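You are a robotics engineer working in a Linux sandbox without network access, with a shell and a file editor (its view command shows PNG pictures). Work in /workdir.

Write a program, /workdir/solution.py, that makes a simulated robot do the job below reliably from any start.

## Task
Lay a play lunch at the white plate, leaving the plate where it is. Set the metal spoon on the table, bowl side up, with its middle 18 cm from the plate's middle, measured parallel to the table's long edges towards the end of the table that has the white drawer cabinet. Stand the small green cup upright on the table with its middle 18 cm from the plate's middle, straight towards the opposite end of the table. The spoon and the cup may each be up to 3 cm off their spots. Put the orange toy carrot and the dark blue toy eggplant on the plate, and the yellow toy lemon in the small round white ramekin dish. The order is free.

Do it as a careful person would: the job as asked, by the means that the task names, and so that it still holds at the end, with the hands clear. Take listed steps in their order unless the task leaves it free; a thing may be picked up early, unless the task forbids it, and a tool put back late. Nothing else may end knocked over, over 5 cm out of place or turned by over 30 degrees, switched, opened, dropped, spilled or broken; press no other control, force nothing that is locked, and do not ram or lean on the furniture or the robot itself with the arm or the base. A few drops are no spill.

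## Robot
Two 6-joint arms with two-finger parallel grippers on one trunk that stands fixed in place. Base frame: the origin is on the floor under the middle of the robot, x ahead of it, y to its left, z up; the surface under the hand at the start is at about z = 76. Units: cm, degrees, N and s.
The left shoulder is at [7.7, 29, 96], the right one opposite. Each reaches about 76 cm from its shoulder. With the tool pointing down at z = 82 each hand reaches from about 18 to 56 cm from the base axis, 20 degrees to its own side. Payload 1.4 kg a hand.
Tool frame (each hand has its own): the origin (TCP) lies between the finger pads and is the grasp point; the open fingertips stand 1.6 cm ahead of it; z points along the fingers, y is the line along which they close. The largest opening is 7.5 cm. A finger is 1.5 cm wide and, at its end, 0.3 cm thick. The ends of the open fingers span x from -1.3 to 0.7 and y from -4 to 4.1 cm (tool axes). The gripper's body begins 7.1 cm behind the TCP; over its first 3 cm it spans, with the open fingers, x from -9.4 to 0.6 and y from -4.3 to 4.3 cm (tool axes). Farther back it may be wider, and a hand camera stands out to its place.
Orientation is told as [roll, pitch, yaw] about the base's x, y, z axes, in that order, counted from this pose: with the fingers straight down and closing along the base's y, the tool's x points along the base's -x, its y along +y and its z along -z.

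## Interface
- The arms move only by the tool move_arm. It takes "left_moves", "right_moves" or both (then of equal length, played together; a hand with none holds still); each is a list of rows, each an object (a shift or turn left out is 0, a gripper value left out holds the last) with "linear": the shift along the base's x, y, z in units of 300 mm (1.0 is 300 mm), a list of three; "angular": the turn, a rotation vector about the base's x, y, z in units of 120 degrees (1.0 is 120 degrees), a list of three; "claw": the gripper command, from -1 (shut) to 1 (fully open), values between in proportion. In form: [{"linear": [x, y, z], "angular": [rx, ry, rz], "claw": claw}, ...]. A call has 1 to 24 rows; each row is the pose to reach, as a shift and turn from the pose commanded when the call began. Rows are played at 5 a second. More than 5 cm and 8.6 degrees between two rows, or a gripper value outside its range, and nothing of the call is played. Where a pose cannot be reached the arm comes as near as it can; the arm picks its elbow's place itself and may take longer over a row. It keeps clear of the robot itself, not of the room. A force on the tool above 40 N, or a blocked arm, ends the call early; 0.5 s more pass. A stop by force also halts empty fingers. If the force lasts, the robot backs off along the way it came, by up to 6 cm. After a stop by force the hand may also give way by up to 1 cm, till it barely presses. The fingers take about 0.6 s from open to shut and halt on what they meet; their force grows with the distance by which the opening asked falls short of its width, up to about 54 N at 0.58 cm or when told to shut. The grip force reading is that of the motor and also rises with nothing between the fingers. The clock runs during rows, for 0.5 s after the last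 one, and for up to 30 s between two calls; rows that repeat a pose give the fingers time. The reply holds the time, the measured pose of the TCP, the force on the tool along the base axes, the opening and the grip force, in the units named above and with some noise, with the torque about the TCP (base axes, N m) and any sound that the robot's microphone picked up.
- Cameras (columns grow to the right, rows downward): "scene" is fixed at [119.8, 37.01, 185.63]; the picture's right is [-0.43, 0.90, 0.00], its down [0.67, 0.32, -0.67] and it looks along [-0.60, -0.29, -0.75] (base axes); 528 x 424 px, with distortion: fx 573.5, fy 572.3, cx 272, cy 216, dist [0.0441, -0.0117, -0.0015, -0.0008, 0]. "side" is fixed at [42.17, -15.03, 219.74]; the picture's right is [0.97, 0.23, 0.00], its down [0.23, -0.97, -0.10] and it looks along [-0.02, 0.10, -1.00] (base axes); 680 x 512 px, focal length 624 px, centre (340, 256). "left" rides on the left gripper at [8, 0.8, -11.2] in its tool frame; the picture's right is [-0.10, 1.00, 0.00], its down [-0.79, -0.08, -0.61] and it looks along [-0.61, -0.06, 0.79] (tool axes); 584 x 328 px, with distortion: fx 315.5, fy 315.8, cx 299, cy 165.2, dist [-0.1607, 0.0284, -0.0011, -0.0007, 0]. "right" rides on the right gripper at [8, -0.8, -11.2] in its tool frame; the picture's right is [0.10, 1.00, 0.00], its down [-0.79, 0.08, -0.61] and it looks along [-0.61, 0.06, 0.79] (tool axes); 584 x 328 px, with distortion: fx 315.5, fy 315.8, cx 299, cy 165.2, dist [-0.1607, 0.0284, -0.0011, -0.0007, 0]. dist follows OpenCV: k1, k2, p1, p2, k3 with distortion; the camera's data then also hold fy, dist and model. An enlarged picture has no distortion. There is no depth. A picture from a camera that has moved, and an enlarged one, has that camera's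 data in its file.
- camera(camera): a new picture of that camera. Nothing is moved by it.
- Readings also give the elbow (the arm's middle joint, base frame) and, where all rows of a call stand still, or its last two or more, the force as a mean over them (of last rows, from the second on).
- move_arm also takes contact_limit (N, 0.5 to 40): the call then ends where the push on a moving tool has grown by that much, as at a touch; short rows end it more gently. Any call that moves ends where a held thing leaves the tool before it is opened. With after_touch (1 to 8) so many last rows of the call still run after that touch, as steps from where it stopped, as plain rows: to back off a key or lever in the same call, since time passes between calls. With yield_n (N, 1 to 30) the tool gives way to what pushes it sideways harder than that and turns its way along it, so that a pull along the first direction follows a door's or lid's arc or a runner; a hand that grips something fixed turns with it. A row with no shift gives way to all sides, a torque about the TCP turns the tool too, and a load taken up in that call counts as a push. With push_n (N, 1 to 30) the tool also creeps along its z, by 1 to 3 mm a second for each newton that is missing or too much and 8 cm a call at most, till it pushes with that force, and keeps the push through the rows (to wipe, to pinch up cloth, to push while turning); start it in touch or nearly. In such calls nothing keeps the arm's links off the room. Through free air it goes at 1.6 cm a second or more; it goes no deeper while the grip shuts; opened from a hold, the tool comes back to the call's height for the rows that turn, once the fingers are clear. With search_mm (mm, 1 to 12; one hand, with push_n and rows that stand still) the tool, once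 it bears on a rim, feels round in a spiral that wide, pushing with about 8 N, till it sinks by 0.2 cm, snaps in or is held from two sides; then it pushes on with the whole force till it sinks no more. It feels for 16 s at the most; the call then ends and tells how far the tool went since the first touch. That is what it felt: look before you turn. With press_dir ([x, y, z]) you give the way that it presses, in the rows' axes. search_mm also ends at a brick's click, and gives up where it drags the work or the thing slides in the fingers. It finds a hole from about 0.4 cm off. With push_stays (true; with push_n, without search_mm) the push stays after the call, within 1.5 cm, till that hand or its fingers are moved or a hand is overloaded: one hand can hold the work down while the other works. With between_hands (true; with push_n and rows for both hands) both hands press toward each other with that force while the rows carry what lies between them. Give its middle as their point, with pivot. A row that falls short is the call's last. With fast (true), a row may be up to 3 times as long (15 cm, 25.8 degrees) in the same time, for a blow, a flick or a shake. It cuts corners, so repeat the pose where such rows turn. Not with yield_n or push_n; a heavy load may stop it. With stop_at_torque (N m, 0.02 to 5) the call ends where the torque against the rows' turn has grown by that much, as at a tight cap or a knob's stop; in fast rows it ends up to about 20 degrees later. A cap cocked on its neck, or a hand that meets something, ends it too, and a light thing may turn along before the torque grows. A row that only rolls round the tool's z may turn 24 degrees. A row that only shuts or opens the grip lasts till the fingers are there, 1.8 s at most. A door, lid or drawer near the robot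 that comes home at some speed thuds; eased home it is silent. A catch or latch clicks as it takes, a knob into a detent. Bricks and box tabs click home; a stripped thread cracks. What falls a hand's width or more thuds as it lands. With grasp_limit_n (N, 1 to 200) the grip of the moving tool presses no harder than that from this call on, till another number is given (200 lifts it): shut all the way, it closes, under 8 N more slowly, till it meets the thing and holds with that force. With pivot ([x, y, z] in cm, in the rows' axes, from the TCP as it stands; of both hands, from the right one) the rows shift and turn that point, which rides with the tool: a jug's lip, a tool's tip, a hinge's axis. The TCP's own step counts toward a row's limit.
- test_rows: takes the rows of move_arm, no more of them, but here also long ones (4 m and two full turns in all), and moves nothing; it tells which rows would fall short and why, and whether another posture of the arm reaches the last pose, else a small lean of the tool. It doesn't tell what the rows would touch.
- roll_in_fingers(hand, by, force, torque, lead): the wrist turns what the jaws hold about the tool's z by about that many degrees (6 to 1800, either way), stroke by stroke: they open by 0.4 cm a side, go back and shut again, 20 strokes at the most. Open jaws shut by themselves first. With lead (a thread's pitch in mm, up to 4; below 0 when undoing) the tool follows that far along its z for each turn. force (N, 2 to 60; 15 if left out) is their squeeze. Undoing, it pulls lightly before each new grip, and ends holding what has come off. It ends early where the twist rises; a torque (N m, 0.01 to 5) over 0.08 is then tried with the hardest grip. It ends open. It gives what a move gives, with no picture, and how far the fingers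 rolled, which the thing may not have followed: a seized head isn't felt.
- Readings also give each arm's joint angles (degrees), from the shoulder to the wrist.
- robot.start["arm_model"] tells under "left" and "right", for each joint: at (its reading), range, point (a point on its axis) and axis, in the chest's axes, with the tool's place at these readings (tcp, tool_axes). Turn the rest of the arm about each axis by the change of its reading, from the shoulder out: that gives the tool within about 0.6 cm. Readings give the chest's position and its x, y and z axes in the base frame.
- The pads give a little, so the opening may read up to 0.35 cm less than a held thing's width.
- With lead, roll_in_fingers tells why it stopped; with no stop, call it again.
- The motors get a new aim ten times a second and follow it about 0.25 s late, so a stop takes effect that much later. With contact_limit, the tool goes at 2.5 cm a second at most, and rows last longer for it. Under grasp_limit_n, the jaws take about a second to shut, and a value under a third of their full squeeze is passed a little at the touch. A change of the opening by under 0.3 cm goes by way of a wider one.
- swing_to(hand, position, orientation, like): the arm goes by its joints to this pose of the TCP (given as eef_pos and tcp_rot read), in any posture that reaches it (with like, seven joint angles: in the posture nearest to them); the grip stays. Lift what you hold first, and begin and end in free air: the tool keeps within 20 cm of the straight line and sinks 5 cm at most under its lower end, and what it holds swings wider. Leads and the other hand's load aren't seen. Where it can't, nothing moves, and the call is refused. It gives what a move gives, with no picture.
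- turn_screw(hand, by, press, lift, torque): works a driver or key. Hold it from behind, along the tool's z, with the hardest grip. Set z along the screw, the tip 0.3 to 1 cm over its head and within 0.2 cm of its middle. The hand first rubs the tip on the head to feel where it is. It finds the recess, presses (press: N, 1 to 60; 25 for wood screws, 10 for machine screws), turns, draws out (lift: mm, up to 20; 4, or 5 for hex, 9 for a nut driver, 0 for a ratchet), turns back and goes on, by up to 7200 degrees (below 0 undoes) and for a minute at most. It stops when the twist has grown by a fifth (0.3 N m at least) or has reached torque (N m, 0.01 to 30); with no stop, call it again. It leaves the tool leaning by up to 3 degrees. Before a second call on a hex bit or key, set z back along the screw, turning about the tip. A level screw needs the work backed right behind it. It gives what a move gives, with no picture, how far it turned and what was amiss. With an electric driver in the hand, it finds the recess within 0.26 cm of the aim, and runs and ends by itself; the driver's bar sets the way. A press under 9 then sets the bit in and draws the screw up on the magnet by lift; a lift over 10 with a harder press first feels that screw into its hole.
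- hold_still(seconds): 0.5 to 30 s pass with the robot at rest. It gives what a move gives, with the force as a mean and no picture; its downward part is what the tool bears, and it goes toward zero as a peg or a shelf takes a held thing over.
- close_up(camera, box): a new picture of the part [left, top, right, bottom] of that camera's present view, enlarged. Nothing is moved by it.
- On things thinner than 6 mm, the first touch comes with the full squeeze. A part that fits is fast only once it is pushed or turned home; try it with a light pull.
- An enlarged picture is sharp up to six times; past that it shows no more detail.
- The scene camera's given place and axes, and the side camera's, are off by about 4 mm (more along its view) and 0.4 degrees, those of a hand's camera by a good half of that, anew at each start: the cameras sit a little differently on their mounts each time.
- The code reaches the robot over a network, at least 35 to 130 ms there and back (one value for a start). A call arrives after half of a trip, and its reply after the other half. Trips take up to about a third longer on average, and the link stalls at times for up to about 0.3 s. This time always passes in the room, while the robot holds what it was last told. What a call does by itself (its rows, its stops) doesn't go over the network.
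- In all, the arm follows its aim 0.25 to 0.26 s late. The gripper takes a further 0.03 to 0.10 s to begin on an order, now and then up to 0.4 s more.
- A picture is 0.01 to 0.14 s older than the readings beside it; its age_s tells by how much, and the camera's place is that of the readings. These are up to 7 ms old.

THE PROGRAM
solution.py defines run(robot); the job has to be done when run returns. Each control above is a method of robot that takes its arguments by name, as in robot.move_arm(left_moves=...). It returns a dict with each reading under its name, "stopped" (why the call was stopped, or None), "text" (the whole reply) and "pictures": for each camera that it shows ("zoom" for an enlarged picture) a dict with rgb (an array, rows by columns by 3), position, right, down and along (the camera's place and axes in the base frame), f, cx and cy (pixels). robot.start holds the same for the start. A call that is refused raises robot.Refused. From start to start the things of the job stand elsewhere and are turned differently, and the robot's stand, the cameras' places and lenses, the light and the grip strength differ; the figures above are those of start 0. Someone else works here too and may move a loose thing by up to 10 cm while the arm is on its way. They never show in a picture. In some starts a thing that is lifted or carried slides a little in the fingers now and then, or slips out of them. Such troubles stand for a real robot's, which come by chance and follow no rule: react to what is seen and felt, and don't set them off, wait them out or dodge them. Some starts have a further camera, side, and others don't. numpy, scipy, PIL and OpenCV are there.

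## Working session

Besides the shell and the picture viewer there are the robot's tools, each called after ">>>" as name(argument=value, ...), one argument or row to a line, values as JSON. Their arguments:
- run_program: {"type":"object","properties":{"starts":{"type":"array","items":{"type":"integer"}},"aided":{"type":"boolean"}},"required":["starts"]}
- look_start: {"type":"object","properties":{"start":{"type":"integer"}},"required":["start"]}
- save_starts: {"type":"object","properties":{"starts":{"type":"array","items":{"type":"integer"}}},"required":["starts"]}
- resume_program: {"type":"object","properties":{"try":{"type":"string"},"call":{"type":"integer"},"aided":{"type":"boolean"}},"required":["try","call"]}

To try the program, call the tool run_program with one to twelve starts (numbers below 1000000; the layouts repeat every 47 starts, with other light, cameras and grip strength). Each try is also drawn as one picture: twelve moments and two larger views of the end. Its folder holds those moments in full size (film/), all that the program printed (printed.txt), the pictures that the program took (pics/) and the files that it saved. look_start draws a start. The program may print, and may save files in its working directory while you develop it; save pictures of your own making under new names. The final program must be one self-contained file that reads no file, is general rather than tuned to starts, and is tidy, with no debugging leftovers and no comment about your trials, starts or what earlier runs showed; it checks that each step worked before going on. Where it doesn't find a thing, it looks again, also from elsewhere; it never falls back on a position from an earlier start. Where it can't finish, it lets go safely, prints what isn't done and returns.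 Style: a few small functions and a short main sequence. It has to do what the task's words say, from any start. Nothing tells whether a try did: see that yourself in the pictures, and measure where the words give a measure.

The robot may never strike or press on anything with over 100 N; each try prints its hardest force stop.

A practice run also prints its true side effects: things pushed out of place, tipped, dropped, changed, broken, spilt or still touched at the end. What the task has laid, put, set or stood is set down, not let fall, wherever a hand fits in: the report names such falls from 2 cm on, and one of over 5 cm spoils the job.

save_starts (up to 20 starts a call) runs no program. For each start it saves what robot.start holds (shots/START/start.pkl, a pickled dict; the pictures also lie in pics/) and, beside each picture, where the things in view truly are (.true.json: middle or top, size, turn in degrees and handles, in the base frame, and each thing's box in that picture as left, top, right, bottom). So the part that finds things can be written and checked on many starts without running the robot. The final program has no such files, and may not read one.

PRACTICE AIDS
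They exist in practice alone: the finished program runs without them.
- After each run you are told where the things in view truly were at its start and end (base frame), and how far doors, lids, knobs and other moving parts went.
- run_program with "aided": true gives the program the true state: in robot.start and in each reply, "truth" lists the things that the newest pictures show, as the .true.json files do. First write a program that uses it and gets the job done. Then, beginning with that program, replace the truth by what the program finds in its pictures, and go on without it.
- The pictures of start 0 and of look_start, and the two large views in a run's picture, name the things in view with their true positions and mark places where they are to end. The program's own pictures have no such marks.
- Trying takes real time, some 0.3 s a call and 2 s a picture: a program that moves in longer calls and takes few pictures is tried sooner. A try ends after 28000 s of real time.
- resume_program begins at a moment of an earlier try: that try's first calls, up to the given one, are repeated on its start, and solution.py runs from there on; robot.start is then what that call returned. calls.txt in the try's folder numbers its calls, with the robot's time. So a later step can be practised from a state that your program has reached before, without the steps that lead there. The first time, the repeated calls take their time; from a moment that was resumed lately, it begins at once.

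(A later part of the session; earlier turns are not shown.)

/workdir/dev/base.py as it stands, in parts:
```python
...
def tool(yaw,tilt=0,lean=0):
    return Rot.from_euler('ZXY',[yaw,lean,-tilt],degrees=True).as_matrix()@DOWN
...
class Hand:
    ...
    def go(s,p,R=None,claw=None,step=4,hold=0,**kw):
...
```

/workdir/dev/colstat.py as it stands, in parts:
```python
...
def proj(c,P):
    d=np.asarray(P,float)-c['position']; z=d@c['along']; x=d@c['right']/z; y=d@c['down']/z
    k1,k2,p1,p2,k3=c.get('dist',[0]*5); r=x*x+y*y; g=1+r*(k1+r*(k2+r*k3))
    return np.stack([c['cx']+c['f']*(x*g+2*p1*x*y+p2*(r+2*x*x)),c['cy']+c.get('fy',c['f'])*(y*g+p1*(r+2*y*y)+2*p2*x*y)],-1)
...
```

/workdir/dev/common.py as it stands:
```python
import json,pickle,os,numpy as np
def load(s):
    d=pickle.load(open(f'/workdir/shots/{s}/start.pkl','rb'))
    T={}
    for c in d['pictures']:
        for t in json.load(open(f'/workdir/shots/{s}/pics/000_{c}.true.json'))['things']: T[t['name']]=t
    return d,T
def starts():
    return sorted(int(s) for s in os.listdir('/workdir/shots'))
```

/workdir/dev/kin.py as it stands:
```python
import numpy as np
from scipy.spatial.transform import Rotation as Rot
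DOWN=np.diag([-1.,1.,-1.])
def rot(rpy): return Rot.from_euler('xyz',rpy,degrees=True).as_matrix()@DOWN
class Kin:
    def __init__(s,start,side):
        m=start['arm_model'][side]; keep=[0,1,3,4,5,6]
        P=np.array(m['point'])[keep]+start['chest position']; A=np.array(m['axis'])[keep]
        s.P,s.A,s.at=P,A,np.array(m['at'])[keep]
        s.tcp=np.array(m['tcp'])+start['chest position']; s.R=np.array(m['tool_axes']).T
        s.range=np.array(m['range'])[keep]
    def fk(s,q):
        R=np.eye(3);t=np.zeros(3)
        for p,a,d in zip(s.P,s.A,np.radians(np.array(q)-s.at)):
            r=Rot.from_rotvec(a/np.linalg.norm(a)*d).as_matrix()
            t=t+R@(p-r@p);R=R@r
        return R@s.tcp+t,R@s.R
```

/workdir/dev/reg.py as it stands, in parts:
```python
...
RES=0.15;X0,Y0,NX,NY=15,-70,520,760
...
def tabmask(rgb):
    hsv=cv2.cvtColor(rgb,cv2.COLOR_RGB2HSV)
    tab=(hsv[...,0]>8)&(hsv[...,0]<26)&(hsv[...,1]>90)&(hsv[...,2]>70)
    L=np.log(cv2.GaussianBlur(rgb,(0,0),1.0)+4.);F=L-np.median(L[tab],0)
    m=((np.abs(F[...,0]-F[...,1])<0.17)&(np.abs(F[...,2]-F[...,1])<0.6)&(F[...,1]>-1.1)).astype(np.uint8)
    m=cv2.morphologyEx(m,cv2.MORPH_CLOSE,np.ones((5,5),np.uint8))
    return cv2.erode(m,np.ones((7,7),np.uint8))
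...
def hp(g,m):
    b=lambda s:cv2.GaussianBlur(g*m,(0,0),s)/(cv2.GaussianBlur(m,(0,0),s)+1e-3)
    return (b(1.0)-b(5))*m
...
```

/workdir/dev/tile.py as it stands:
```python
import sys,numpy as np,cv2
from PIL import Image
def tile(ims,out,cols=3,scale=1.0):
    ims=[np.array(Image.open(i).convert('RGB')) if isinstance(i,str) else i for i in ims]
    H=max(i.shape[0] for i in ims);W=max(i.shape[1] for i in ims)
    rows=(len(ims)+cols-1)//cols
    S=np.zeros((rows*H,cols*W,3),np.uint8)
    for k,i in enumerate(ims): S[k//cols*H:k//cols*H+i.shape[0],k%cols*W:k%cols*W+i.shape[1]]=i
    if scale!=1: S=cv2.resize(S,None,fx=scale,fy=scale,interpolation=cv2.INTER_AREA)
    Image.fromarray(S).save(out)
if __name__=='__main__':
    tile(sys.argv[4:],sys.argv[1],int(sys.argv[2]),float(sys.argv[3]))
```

View /workdir/dev/t.png

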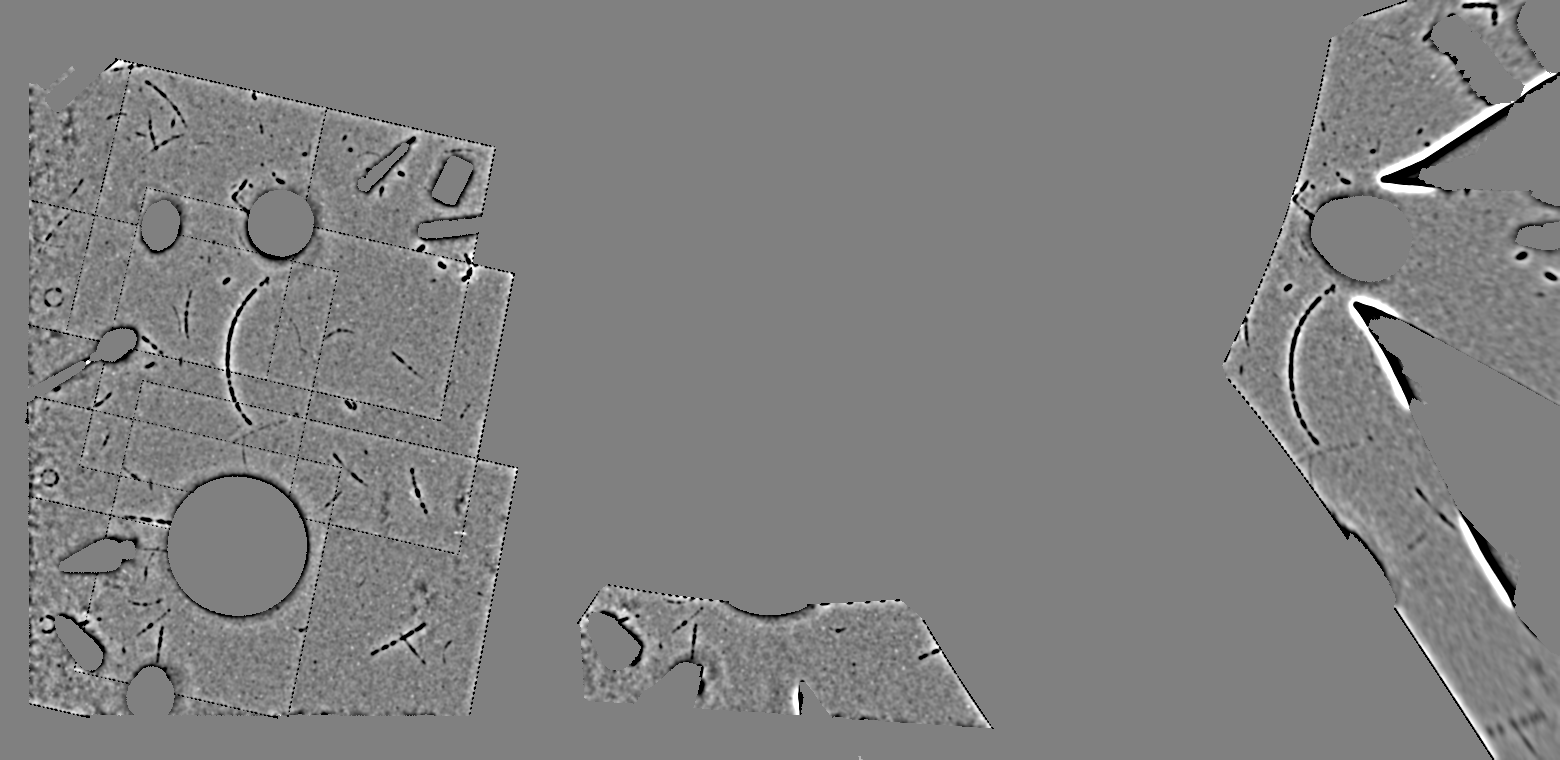

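View /workdir/dev/t2.png

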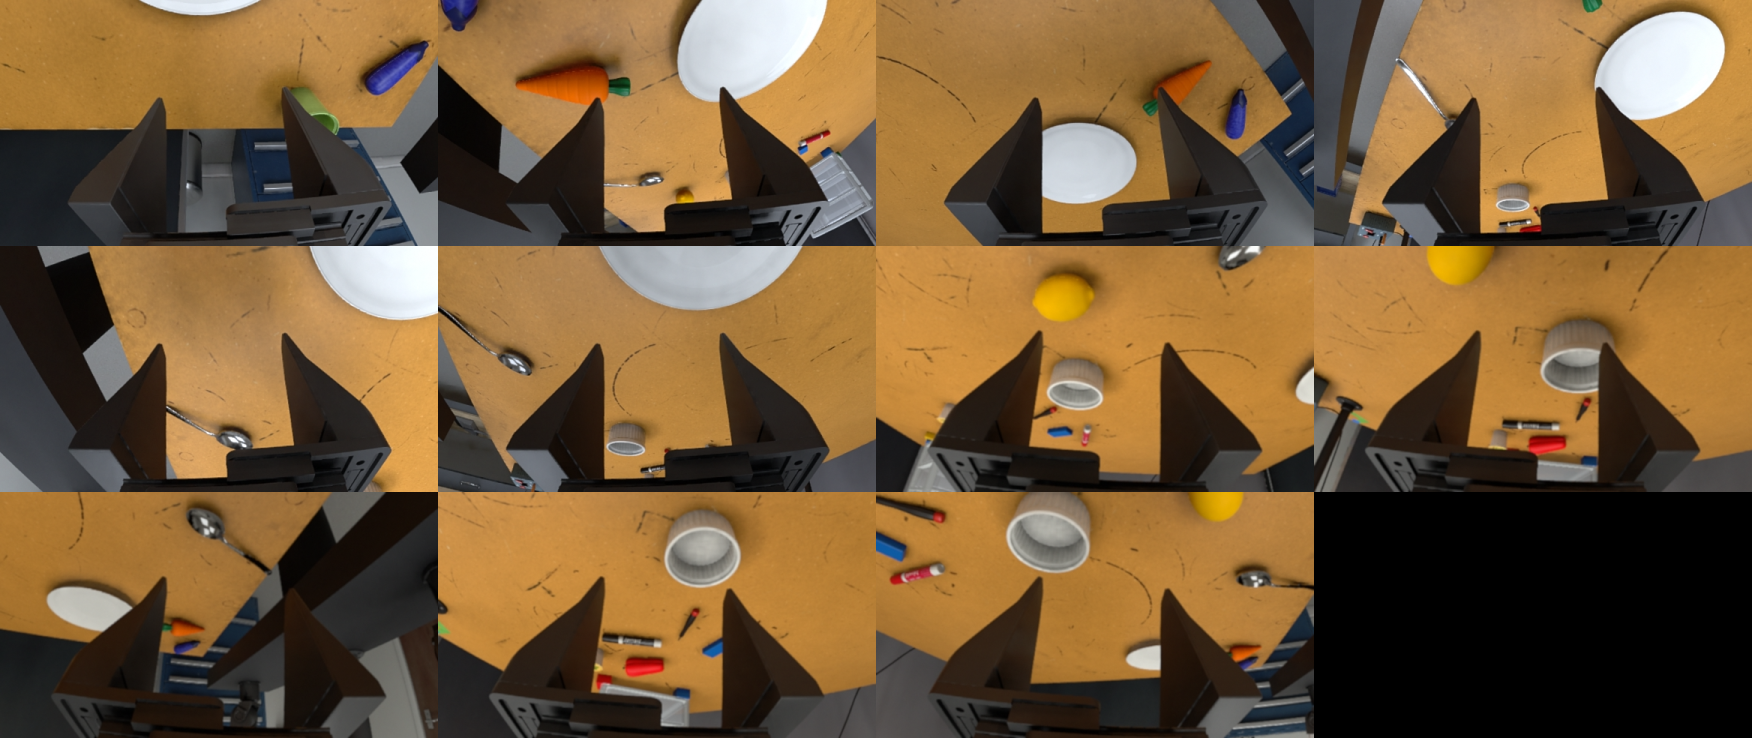

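```bash
cd /workdir/dev; cat > reg2.py <<'E'
from reg import *
from scipy.optimize import minimize, least_squares
from scipy.ndimage import map_coordinates
def rays(c,uv):
    K=np.array([[c['f'],0,c['cx']],[0,c.get('fy',c['f']),c['cy']],[0,0,1]])
    xy=cv2.undistortPointsIter(uv.reshape(-1,1,2).astype(float),K,np.array(c.get('dist',[0.]*5),float),None,None,(3,30,1e-6)).reshape(-1,2)
    return xy[:,:1]*c['right']+xy[:,1:]*c['down']+c['along']
def ortho2(c,extra=None):
    uv=proj(c,G).astype(np.float32)
    d=G-c['position'];z=d@c['along'];bad=(z<1)|(np.linalg.norm(d,axis=-1)>1.6*z)
    if extra is not None: bad|=np.linalg.norm(d,axis=-1)>60
    uv[bad]=-50; uv-=0.5
    g=cv2.remap(np.log(c['rgb'][...,:2].mean(-1).astype(np.float32)+4),uv,None,cv2.INTER_LINEAR)
    m=tabmask(c['rgb']); m[:3]=0;m[-3:]=0;m[:,:3]=0;m[:,-3:]=0
    if extra is not None: m&=extra
    return g,cv2.remap(m,uv,None,cv2.INTER_NEAREST).astype(np.float32)
out={}
for run in sys.argv[1:]:
    pics,log,truth=pickle.load(open(f'../runs/{run}/log.pkl','rb'))
    A=0;W=0
    for c in pics[2:]:
        g,m=ortho2(c);A=A+hp(g,m);W=W+m
    ref=np.clip(A/np.maximum(W,1),-.08,.03);RM=(W>0).astype(np.float32)
    # shift of the reference from the plate's and ramekin's holes is small; handled in the model fit
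    fm={}
    for side in('left','right'):
        mx=np.percentile([l['pic']['rgb'][...,0] for l in log if l['side']==side],90,axis=0)
        fm[side]=cv2.erode((mx>120).astype(np.uint8),np.ones((13,13),np.uint8))
    for l in log:
        c=l['pic'];g,m=ortho2(c,fm[l['side']]);h=np.clip(hp(g,m),-.08,.03)
        idx=np.nonzero(m[::2,::2]>0);idx=(idx[0]*2,idx[1]*2)
        if len(idx[0])<2000: l['ncc']=0;continue
        D=G[idx]-c['position']
        def score(x,hh,rf):
            d=Rot.from_rotvec(x[3:],degrees=True).apply(D);o=c['position']+x[:3]
            P=o+d*((76-o[2])/d[:,2:])
            co=np.stack([(P[:,0]-X0)/RES,(P[:,1]-Y0)/RES],-1).astype(np.float32)
            n=len(co)//100*100;co=co[:n].reshape(-1,100,2)
            b=cv2.remap(rf,co,None,cv2.INTER_LINEAR).ravel();w=cv2.remap(RM,co,None,cv2.INTER_LINEAR).ravel();a=hh[:n]*w
            return -(a@b)/np.sqrt((a@a)*(b@b)+1e-9)
        best=[]
        hh=cv2.GaussianBlur(h,(0,0),2.5)[idx];rf=cv2.GaussianBlur(ref,(0,0),2.5)
        rng=np.random.default_rng(0)
        X=np.c_[rng.normal(0,.6,(500,3)),rng.normal(0,3,(500,3))]
        S=[score(x,hh,rf) for x in X]
        for i in np.argsort(S)[:3]:
            r=minimize(score,X[i],(hh,rf),method='Nelder-Mead',options=dict(initial_simplex=X[i]+np.r_[np.zeros((1,6)),np.diag([.5,.5,.5,1.5,1.5,1.5])],maxfev=400));best.append((r.fun,r.x))
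        x=min(best,key=lambda b:b[0])[1]
        for _ in range(2):
            r=minimize(score,x,(h[idx],ref),method='Nelder-Mead',options=dict(initial_simplex=x+np.r_[np.zeros((1,6)),np.diag([.2,.2,.2,.6,.6,.6])],maxfev=500));x=r.x
        l['x']=x;l['ncc']=-r.fun
        dR=Rot.from_rotvec(x[3:],degrees=True)
        l['dp']=c['position']+x[:3]+dR.apply(l['p']-c['position'])-l['p']
        if l['ncc']>.5: print(run[-2:],l['side'][0],'%.2f'%l['ncc'],l['q'].round(),'dTCP',l['dp'].round(1),'dR base',x[3:].round(1),'tool',(x[3:]@l['R']).round(1))
    pickle.dump((pics,log,truth),open(f'reg_{run}.pkl','wb'))
E
time python3 reg2.py 004_start0 > o0.txt & python3 reg2.py 004_start6 004_start13 > o1.txt; wait; cat o0.txt; wc -l o1.txt
```

```text
t0 l 0.90 [  5.  37.  74.  69.  94. 103.] dTCP [-0.7 -0.  -0.4] dR base [1.8 4.9 0.9] tool [-4.7 -2.5 -0.5]
t0 l 0.85 [31. 13. 98. 68. 93. 52.] dTCP [-0.3  1.2 -0.3] dR base [3.5 3.7 1. ] tool [-4.6  2.2 -0.8]
t0 l 0.84 [ 18.  44.  62.  73. 105.  88.] dTCP [-0.7  0.4 -0.4] dR base [2.3 4.3 0.7] tool [-4.8 -0.7  0.6]
t0 l 0.60 [ 24.  -5. 133.  24.  79. -70.] dTCP [-0.3  0.6 -1.2] dR base [2.6 4.9 0.9] tool [ 4.7  2.6 -1.7]
t0 l 0.73 [ 32.   9. 116.  52. 101.   3.] dTCP [-0.3  1.  -0. ] dR base [3.2 3.6 0.8] tool [-1.1  4.7  0.2]
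t0 l 0.89 [43. 34. 82. 56. 89. -9.] dTCP [-0.   1.4 -0.3] dR base [4.2 3.1 1.1] tool [-0.3  5.2 -1. ]
t0 l 0.93 [22. 21. 91. 48. 92.  6.] dTCP [-0.6  0.6 -0.8] dR base [2.4 4.7 0.9] tool [-1.4  5.2 -0.5]
t0 l 0.86 [46. 31. 74. 75. 89. 89.] dTCP [ 0.1  1.6 -0.5] dR base [4.5 2.8 0.9] tool [-5.2 -1.1 -1. ]
t0 l 0.90 [ 25.  30.  80.  55. 104.  43.] dTCP [-0.6  0.7 -0.6] dR base [2.8 4.2 0.9] tool [-4.1  3.1  0.5]
t0 l 0.83 [40. 13. 98. 50. 91. -4.] dTCP [-0.1  1.4 -0.7] dR base [3.9 3.5 1.3] tool [-0.6  5.3 -0.9]
t0 l 0.77 [ 40.  29.  85.  68.  96. 114.] dTCP [-0.3  1.2 -0.5] dR base [4.1 3.2 0.6] tool [-4.2 -3.1 -0.1]
t0 l 0.85 [ 46.   6. 103.  54.  90.  -1.] dTCP [ 0.1  1.6 -0.7] dR base [4.3 3.2 1.2] tool [-0.9  5.3 -1. ]
t0 l 0.83 [54. 36. 74. 65. 97. 62.] dTCP [ 0.2  1.7 -0.5] dR base [4.8 2.3 0.9] tool [-5.1  1.6 -0.2]
t0 l 0.84 [ 21.  14. 101.  65.  84.  44.] dTCP [-0.4  0.7 -0.2] dR base [2.8 4.2 0.7] tool [-4.2  2.7 -1.2]
t0 l 0.71 [ 47.  39.  73.  69.  85. -45.] dTCP [ 0.2  1.4 -0.1] dR base [4.2 2.7 1. ] tool [ 2.8  4.1 -1.4]
t0 l 0.71 [ 11.  35.  74.  72.  71. -95.] dTCP [-0.7  0.1 -0.3] dR base [2.1 4.8 0.9] tool [ 4.5  0.8 -2.6]
t0 l 0.87 [45. 32. 75. 64. 96. 58.] dTCP [-0.1  1.5 -0.6] dR base [4.4 3.2 1.1] tool [-5.1  2.1 -0.4]
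t0 l 0.84 [ 40.  28.  94.  71.  84. -55.] dTCP [0.  1.1 0.2] dR base [4.  2.9 0.7] tool [ 3.3  3.4 -1.4]
t0 l 0.77 [ 29.  51.  44.  70.  80. -34.] dTCP [-1.   1.  -1.3] dR base [3.9 5.5 0.8] tool [ 2.8  5.9 -1.7]
t0 l 0.90 [ 28.  15. 108.  36.  78.  56.] dTCP [-0.3  1.  -1. ] dR base [3.4 4.7 1.3] tool [-5.2  2.  -2.1]
t0 r 0.77 [ 27.  46.  55.  78.  83. -80.] dTCP [-0.2 -0.8 -0.3] dR base [-2.6  1.4  0.7] tool [-2.1  2.1 -0.5]
t0 r 0.82 [ 32.  32.  82.  63. 100.  71.] dTCP [-0.1 -1.6 -0.4] dR base [-3.6  1.6  0.7] tool [ 3.6 -1.  -1.4]
t0 r 0.82 [ -1.  -2. 122.  42.  92.   5.] dTCP [-0.3 -0.6 -0.4] dR base [-1.8  2.7  0.4] tool [ 1.9  2.5 -1.1]
t0 r 0.90 [ -8.  54.  35.  83.  88. -21.] dTCP [-1.1 -0.1 -1.4] dR base [-0.8  5.4  0.8] tool [-0.5  5.5 -0.8]
t0 r 0.85 [ -8.  18.  90.  76. 110.  67.] dTCP [-0.6 -0.6 -0.1] dR base [-1.3  3.1  0.6] tool [ 3.  -0.6 -1.5]
t0 r 0.79 [46. 39. 70. 46. 90. -0.] dTCP [ 0.4 -1.3 -0.8] dR base [-4.2  0.3  0. ] tool [ 2.4  3.2 -1.1]
t0 r 0.87 [ -0.  24.  96.  46. 103.  44.] dTCP [-0.6 -0.7 -0.3] dR base [-1.6  3.1  0.6] tool [ 3.   1.  -1.6]
t0 r 0.80 [ 26.  28.  86.  66.  89. -58.] dTCP [ 0.  -0.8 -0.1] dR base [-2.7  1.4  0.8] tool [-1.1  2.8 -0.8]
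t0 r 0.86 [-22.  -5. 118.  66.  94.  69.] dTCP [-0.9 -0.3 -0.4] dR base [-0.1  3.1  1.1] tool [ 3.  -0.1 -1.3]
t0 r 0.87 [ 9. 35. 67. 68. 99. 46.] dTCP [-0.5 -1.1 -0.3] dR base [-2.3  2.8  0.5] tool [ 3.3  0.8 -1.3]
t0 r 0.61 [  -1.    5.  105.   77.   66. -105.] dTCP [0.6 0.3 0.1] dR base [-2.2  4.   1.8] tool [-4.7  1.3  0.2]
t0 r 0.79 [15. 46. 52. 80. 98. 79.] dTCP [-0.6 -1.2 -0.4] dR base [-2.6  2.6  0.7] tool [ 3.3 -1.2 -1.2]
t0 r 0.82 [ 18.  27.  76.  74. 106.  76.] dTCP [-0.5 -1.3 -0.3] dR base [-2.7  2.6  0.6] tool [ 3.3 -1.  -1.6]
t0 r 0.85 [-7. 31. 71. 64. 97. 28.] dTCP [-0.5 -0.4 -0.3] dR base [-1.3  3.1  0.7] tool [ 2.6  1.8 -1.5]
t0 r 0.81 [  9.  12. 112.  51.  88. -24.] dTCP [-0.1 -0.8 -0.2] dR base [-2.1  2.2  0.7] tool [ 0.5  3.  -0.7]
t0 r 0.80 [20. 16. 94. 73. 88. 34.] dTCP [ 0.  -1.2 -0.2] dR base [-2.9  1.7  0.9] tool [ 3.3  0.9 -0.7]
t0 r 0.71 [16. 42. 60. 58. 89. -2.] dTCP [-0.3 -0.7 -1. ] dR base [-2.9  1.2  0.5] tool [ 2.1  2.  -1.3]
t0 r 0.79 [-17.  34.  72.  67.  66. -79.] dTCP [-0.3  0.1 -0.3] dR base [-0.4  2.6  0.6] tool [-2.2  1.5  0.3]
t0 r 0.84 [ 6. 36. 76. 48. 90.  0.] dTCP [-0.2 -0.8 -0.4] dR base [-2.1  2.6  0.2] tool [ 1.7  2.8 -0.8]
t0 r 0.81 [40. 30. 76. 75. 94. 96.] dTCP [ 0.  -1.7 -0.6] dR base [-3.7  1.2  0.9] tool [ 3.  -2.4 -1.1]
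t0 r 0.78 [32. 36. 75. 64. 94. 36.] dTCP [ 0.  -1.3 -0.4] dR base [-3.6  1.4  0.9] tool [ 3.6  1.1 -1.3]
65 o1.txt
real	1m15.850s
user	1m12.400s
sys	0m2.015s
```

```bash
cd /workdir/dev; cat > fitm.py <<'E'
import pickle,numpy as np,sys
from scipy.spatial.transform import Rotation as Rot
from scipy.optimize import least_squares
from common import load
from kin import Kin
np.set_printoptions(precision=2,suppress=True,linewidth=160)
for run in ['004_start0','004_start6','004_start13']:
    pics,log,truth=pickle.load(open(f'reg_{run}.pkl','rb'))
    d,T=load(int(run.split('start')[1]))
    for side in('left','right'):
        k=Kin(d,side);L=[l for l in log if l['side']==side and l['ncc']>.7]
        Q=np.array([l['q'] for l in L]);X=np.array([l['x'] for l in L]);DP=np.array([l['dp'] for l in L])
        az=np.radians(Q[:,0])*(-1 if side=='left' else 1)
        ra=np.c_[np.cos(az),np.sin(az),0*az];la=np.c_[-np.sin(az),np.cos(az),0*az]
        A=np.c_[(DP*ra).sum(1),(DP*la).sum(1),DP[:,2],(X[:,3:]*ra).sum(1),(X[:,3:]*la).sum(1),X[:,5]]
        print(run,side,len(L),'arm frame mean',A.mean(0),'sd',A.std(0))
        def res(x,sag):
            o=[]
            for l in L:
                q=l['q'];p0,R0=k.fk(q)
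                e=np.radians(q[1]);f=np.radians(q[1]+q[2]-13.76);w=np.radians(q[1]+q[2]+q[3])
                t3=np.sin(w);t2=np.sin(f)+.3*t3;t1=np.sin(e)*1.5+t2
                p,R=k.fk(q+x[:6]+sag*np.array([0,x[9]*t1,x[10]*t2,x[11]*t3,0,0]))
                o+=list(p-p0+[x[6],x[7],0]-l['dp'])+list((Rot.from_matrix(R@R0.T).as_rotvec(degrees=True)-l['x'][3:])*.4)
            return np.r_[o,x*.02]
        for sag in (0,1):
            r=least_squares(res,np.zeros(12),args=(sag,),loss='soft_l1',f_scale=.2)
            E=r.fun[:-12].reshape(-1,6)/[1,1,1,.4,.4,.4]
            print('   ',r.x,'rms',np.sqrt((E**2).mean(0)))
E
python3 fitm.py
```

```text
004_start0 left 19 arm frame mean [-0.91  0.69 -0.48  0.92  5.17  0.94] sd [0.2  0.39 0.35 0.22 0.42 0.19]
    [ 0.29 -0.02  1.2   4.03  1.    1.16  1.54 -0.2   0.    0.    0.    0.  ] rms [0.18 0.14 0.16 0.24 0.32 0.15]
    [ 0.28 -1.06  0.12  3.83  0.99  1.15  1.63 -0.28 -0.    0.46  1.43  0.92] rms [0.18 0.11 0.13 0.18 0.21 0.14]
004_start0 right 20 arm frame mean [-0.6  -0.8  -0.44 -1.85  2.96  0.66] sd [0.25 0.35 0.3  0.37 0.65 0.24]
    [ 0.03  0.28  0.46  2.11  1.76 -0.86  0.67 -0.14  0.    0.    0.    0.  ] rms [0.22 0.25 0.28 0.38 0.62 0.17]
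    [ 0.08 -0.55  1.73  2.05  1.77 -0.81  0.77 -0.16  0.    0.33 -0.89 -0.33] rms [0.22 0.24 0.26 0.38 0.59 0.17]
004_start6 left 16 arm frame mean [-0.33  0.63  0.11 -1.64  0.3   3.45] sd [0.3  0.15 0.15 0.56 0.46 0.39]
    [-0.44 -0.08 -0.02  0.44 -1.49  3.16  0.24  0.91  0.    0.    0.    0.  ] rms [0.12 0.1  0.14 0.25 0.22 0.17]
    [-0.41 -0.76  0.61  0.25 -1.48  3.19  0.32  0.88  0.    0.27 -0.32  1.08] rms [0.11 0.08 0.14 0.26 0.13 0.17]Traceback (most recent call last):
  File "/workdir/dev/fitm.py", line 13, in <module>
    az=np.radians(Q[:,0])*(-1 if side=='left' else 1)
                  ~^^^^^
IndexError: too many indices for array: array is 1-dimensional, but 2 were indexed
```

```bash
cd /workdir/dev; sed -i "s/        Q=np.array/        if len(L)<6: print(run,side,'few',len(L));continue\n        Q=np.array/" fitm.py; python3 fitm.py | tail -9; grep "t6 r" o1.txt | head; python3 - <<'E'
import pickle
from tile import tile
pics,log,truth=pickle.load(open('reg_004_start6.pkl','rb'))
tile([log[k]['pic']['rgb'] for k in (23,27,31,37)],'t2.png',2,0.8)
print([round(l['ncc'],2) for l in log])
E
```

```text
    [-0.44 -0.08 -0.02  0.44 -1.49  3.16  0.24  0.91  0.    0.    0.    0.  ] rms [0.12 0.1  0.14 0.25 0.22 0.17]
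    [-0.41 -0.76  0.61  0.25 -1.48  3.19  0.32  0.88  0.    0.27 -0.32  1.08] rms [0.11 0.08 0.14 0.26 0.13 0.17]
004_start6 right few 0
004_start13 left 22 arm frame mean [ 0.19  0.84 -0.26 -0.59  1.67  0.89] sd [0.2  0.28 0.1  0.36 0.35 0.23]
    [-0.41 -0.02  0.6   1.09 -0.57  0.52  1.22  0.17  0.    0.    0.    0.  ] rms [0.12 0.13 0.1  0.41 0.28 0.16]
    [-0.41 -0.58  0.16  0.94 -0.56  0.51  1.29  0.13  0.    0.23  0.66  0.68] rms [0.13 0.12 0.1  0.4  0.22 0.16]
004_start13 right 21 arm frame mean [ 0.14 -0.23 -0.28  1.66  2.39 -2.07] sd [0.41 0.61 0.34 0.54 0.85 0.28]
    [-0.29 -0.2   0.86  1.7  -1.45  2.05  1.43 -0.23  0.    0.    0.    0.  ] rms [0.32 0.31 0.31 0.45 0.71 0.13]
    [-0.18 -1.73  3.63  1.24 -1.44  2.15  1.64 -0.26 -0.    0.6  -2.07  2.45] rms [0.31 0.29 0.29 0.45 0.61 0.13]
[np.float64(0.91), np.float64(0.79), np.float64(0.76), np.float64(0.88), np.float64(0.64), np.float64(0.78), np.float64(0.67), np.float64(0.71), np.float64(0.73), np.float64(0.4), np.float64(0.71), np.float64(0.81), np.float64(0.68), np.float64(0.65), np.float64(0.7), np.float64(0.76), np.float64(0.82), np.float64(0.72), np.float64(0.78), np.float64(0.78), np.float64(0.81), np.float64(0.7), 0, 0, 0, 0, 0, 0, 0, 0, 0, 0, 0, 0, 0, 0, 0, 0, 0, 0, 0, 0, 0, 0]
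```

View /workdir/dev/t2.png

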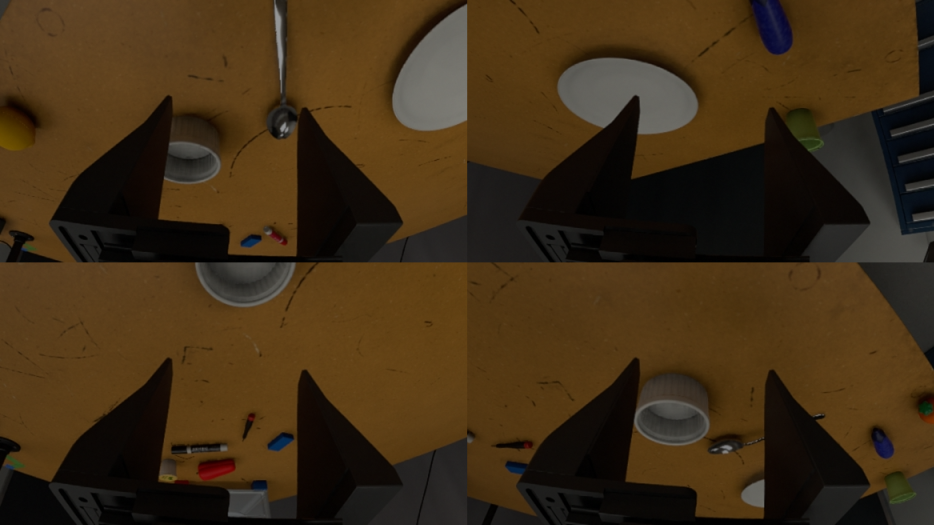

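```bash
cd /workdir/dev; cat > exp2.py <<'E'
def run(robot):
    L,Rr=Hand(robot,'left'),Hand(robot,'right')
    out={}
    def zoom(name,cam,p,w):
        c=robot.start['pictures'][cam]
        d=np.array(p)-c['position']; z=d@c['along']; u,v=c['cx']+c['f']*(d@c['right'])/z, c['cy']+c['f']*(d@c['down'])/z
        out[name]=robot.close_up(camera=cam,box=[int(u-w),int(v-w*.75),int(u+w),int(v+w*.75)])['pictures']['zoom']
    def shot(name,h):
        out[name]=robot.camera(camera=h.side)['pictures'][h.side]; out[name]['q']=h.q; out[name]['p']=h.p; out[name]['R']=h.R
    L.go([25,52,100],tool(40,10)); Rr.go([25,-52,100],tool(-40,10))
    T={t['name']:t for t in robot.start['truth']}
    for n in ('spoon','toy carrot','toy eggplant','toy lemon','small play cup','ramekin'): zoom(n,'side',T[n]['centre'],57)
    Rr.go([35,-40,104],tool(-40,20),hold=1); shot('r1',Rr)
    Rr.go([40,-35,110],tool(-10,25),hold=1); shot('r2',Rr)
    Rr.go([42,-30,115],tool(-30,45),hold=1); shot('r3',Rr)
    L.go([42,30,115],tool(0,45),hold=1); shot('l3',L)
    L.go([25,52,100],tool(40,10))
    # gripper seen from the scene camera, side on and face on
    Rr.go([50,-8,100],tool(26,15),hold=1); zoom('g1','scene',Rr.p+[0,0,8],60); out['g1'].update(p=Rr.p,R=Rr.R,q=Rr.q)
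    Rr.go([50,-8,100],tool(26,60),hold=1); zoom('g2','side',Rr.p-8*Rr.R[:,2],70); out['g2'].update(p=Rr.p,R=Rr.R,q=Rr.q)
    Rr.go([50,-8,100],tool(26,80),hold=1); zoom('g3','side',Rr.p-8*Rr.R[:,2],70); out['g3'].update(p=Rr.p,R=Rr.R,q=Rr.q)
    Rr.go([50,-8,100],Rr.cR@Rot.from_euler('z',90,degrees=True).as_matrix(),hold=1); zoom('g4','side',Rr.p-8*Rr.R[:,2],70); out['g4'].update(p=Rr.p,R=Rr.R,q=Rr.q)
    Rr.go([50,-8,100],tool(26,60));Rr.go([40,-20,98],tool(26,10))
    # low views of the spoon and the carrot
    Rr.go([26,-30,92],tool(60,15)); Rr.go([22,-22,84],tool(60,15),hold=1); shot('spoon_low',Rr)
    Rr.go([26,-30,92],tool(60,15)); Rr.go([30,-5,92],tool(73,15)); Rr.go([27.5,5,83],tool(73,15),hold=1); shot('carrot_low',Rr)
    Rr.go([30,-5,92],tool(73,15))
    pickle.dump(out,open('log.pkl','wb'))
E
cat base.py exp2.py > ../solution.py
```

```text
(no output)
```

>>> run_program(
  starts=[0],
  aided=true,
)

```text
start 0: the program ran to its end; ended at 39 s after 35 calls; force stops 0; side effects: none; picture: runs/005_start0/film.png
truly, at the start (base frame, cm): spoon middle [27.5, -14.7, 76.9], turned -30.0 degrees; work table top [80.0, -25.0, 76.0], turned -90.0 degrees; small play cup middle [38.2, 32.8, 79.0], turned 3.0 degrees; toy carrot middle [30.0, 13.8, 78.0], turned -17.0 degrees; side plate middle [50.9, 11.9, 77.0], turned -90.0 degrees; toy eggplant middle [27.1, 26.2, 77.6], turned 48.0 degrees; toy lemon middle [39.6, -35.5, 78.5], turned -78.0 degrees; ramekin middle [57.1, -35.5, 78.3], turned 142.0 degrees
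truly, at the end (base frame, cm): spoon middle [27.5, -14.7, 76.9], turned -30.0 degrees; work table top [80.0, -25.0, 76.0], turned -90.0 degrees; small play cup middle [38.2, 32.8, 79.0], turned 3.0 degrees; toy carrot middle [30.0, 13.8, 78.0], turned -17.0 degrees; side plate middle [50.9, 11.9, 77.0], turned -90.0 degrees; toy eggplant middle [27.1, 26.2, 77.6], turned 48.0 degrees; toy lemon middle [39.6, -35.5, 78.5], turned -78.0 degrees; ramekin middle [57.1, -35.5, 78.3], turned 142.0 degrees
truly, parts that move: recorder power switch turns from -11 (shut) to 11 (open) degrees: -11 at the start, -11 to -11 on the way, -11 at the end
STOP None ['right hand out of reach, approached as far as the arm can: row 8 (row 8: joint 4 at its end (1 is at the shoulder); short by 3.4 cm and 8.0 degrees)']
STOP None ["right hand out of reach, approached as far as the arm can: row 3 (row 3: the arm would meet the robot's body; short by 3.4 cm and 0.0 degrees)"]
```

```bash
cd /workdir/dev; python3 - <<'E'
import pickle,numpy as np,cv2
from tile import tile
from colstat import proj
from common import load
o=pickle.load(open('../runs/005_start0/log.pkl','rb'))
d,T=load(0)
def plane(c,org,ex,ey,W,H,res):
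    u,v=np.meshgrid((np.arange(int(W/res))+.5)*res-W/2,(np.arange(int(H/res))+.5)*res-H/2)
    P=np.array(org)+u[...,None]*ex+v[...,None]*ey
    im=cv2.remap(c['rgb'],(proj(c,P)-.5).astype(np.float32),None,cv2.INTER_CUBIC)
    for k in range(-20,21):
        x=int((k+W/2)/res);y=int((k+H/2)/res)
        col=(255,255,255) if k%5 else (0,255,255)
        if 0<=x<im.shape[1]: im[::4,x]=col
        if 0<=y<im.shape[0]: im[y,::4]=col
    return im
ims=[]
for n in ('spoon','toy carrot','toy eggplant','toy lemon','small play cup','ramekin'):
    a=np.radians(T[n]['yaw']);ims.append(plane(o[n],T[n]['centre'],np.array([np.cos(a),np.sin(a),0]),np.array([np.sin(a),-np.cos(a),0]),22,10,.025))
tile(ims,'t.png',2,1)
tile([o[k]['rgb'] for k in ('r1','r2','r3','l3','spoon_low','carrot_low')],'t2.png',3,1)
ims=[plane(o[k],o[k]['p']-8*o[k]['R'][:,2]-[.7,0,0],o[k]['R'][:,a],o[k]['R'][:,2],30,26,.04) for k,a in (('g3',1),('g4',0))]
tile(ims+[o['g1']['rgb']],'t3.png',3,.85)
E
```

```text
(no output)
```

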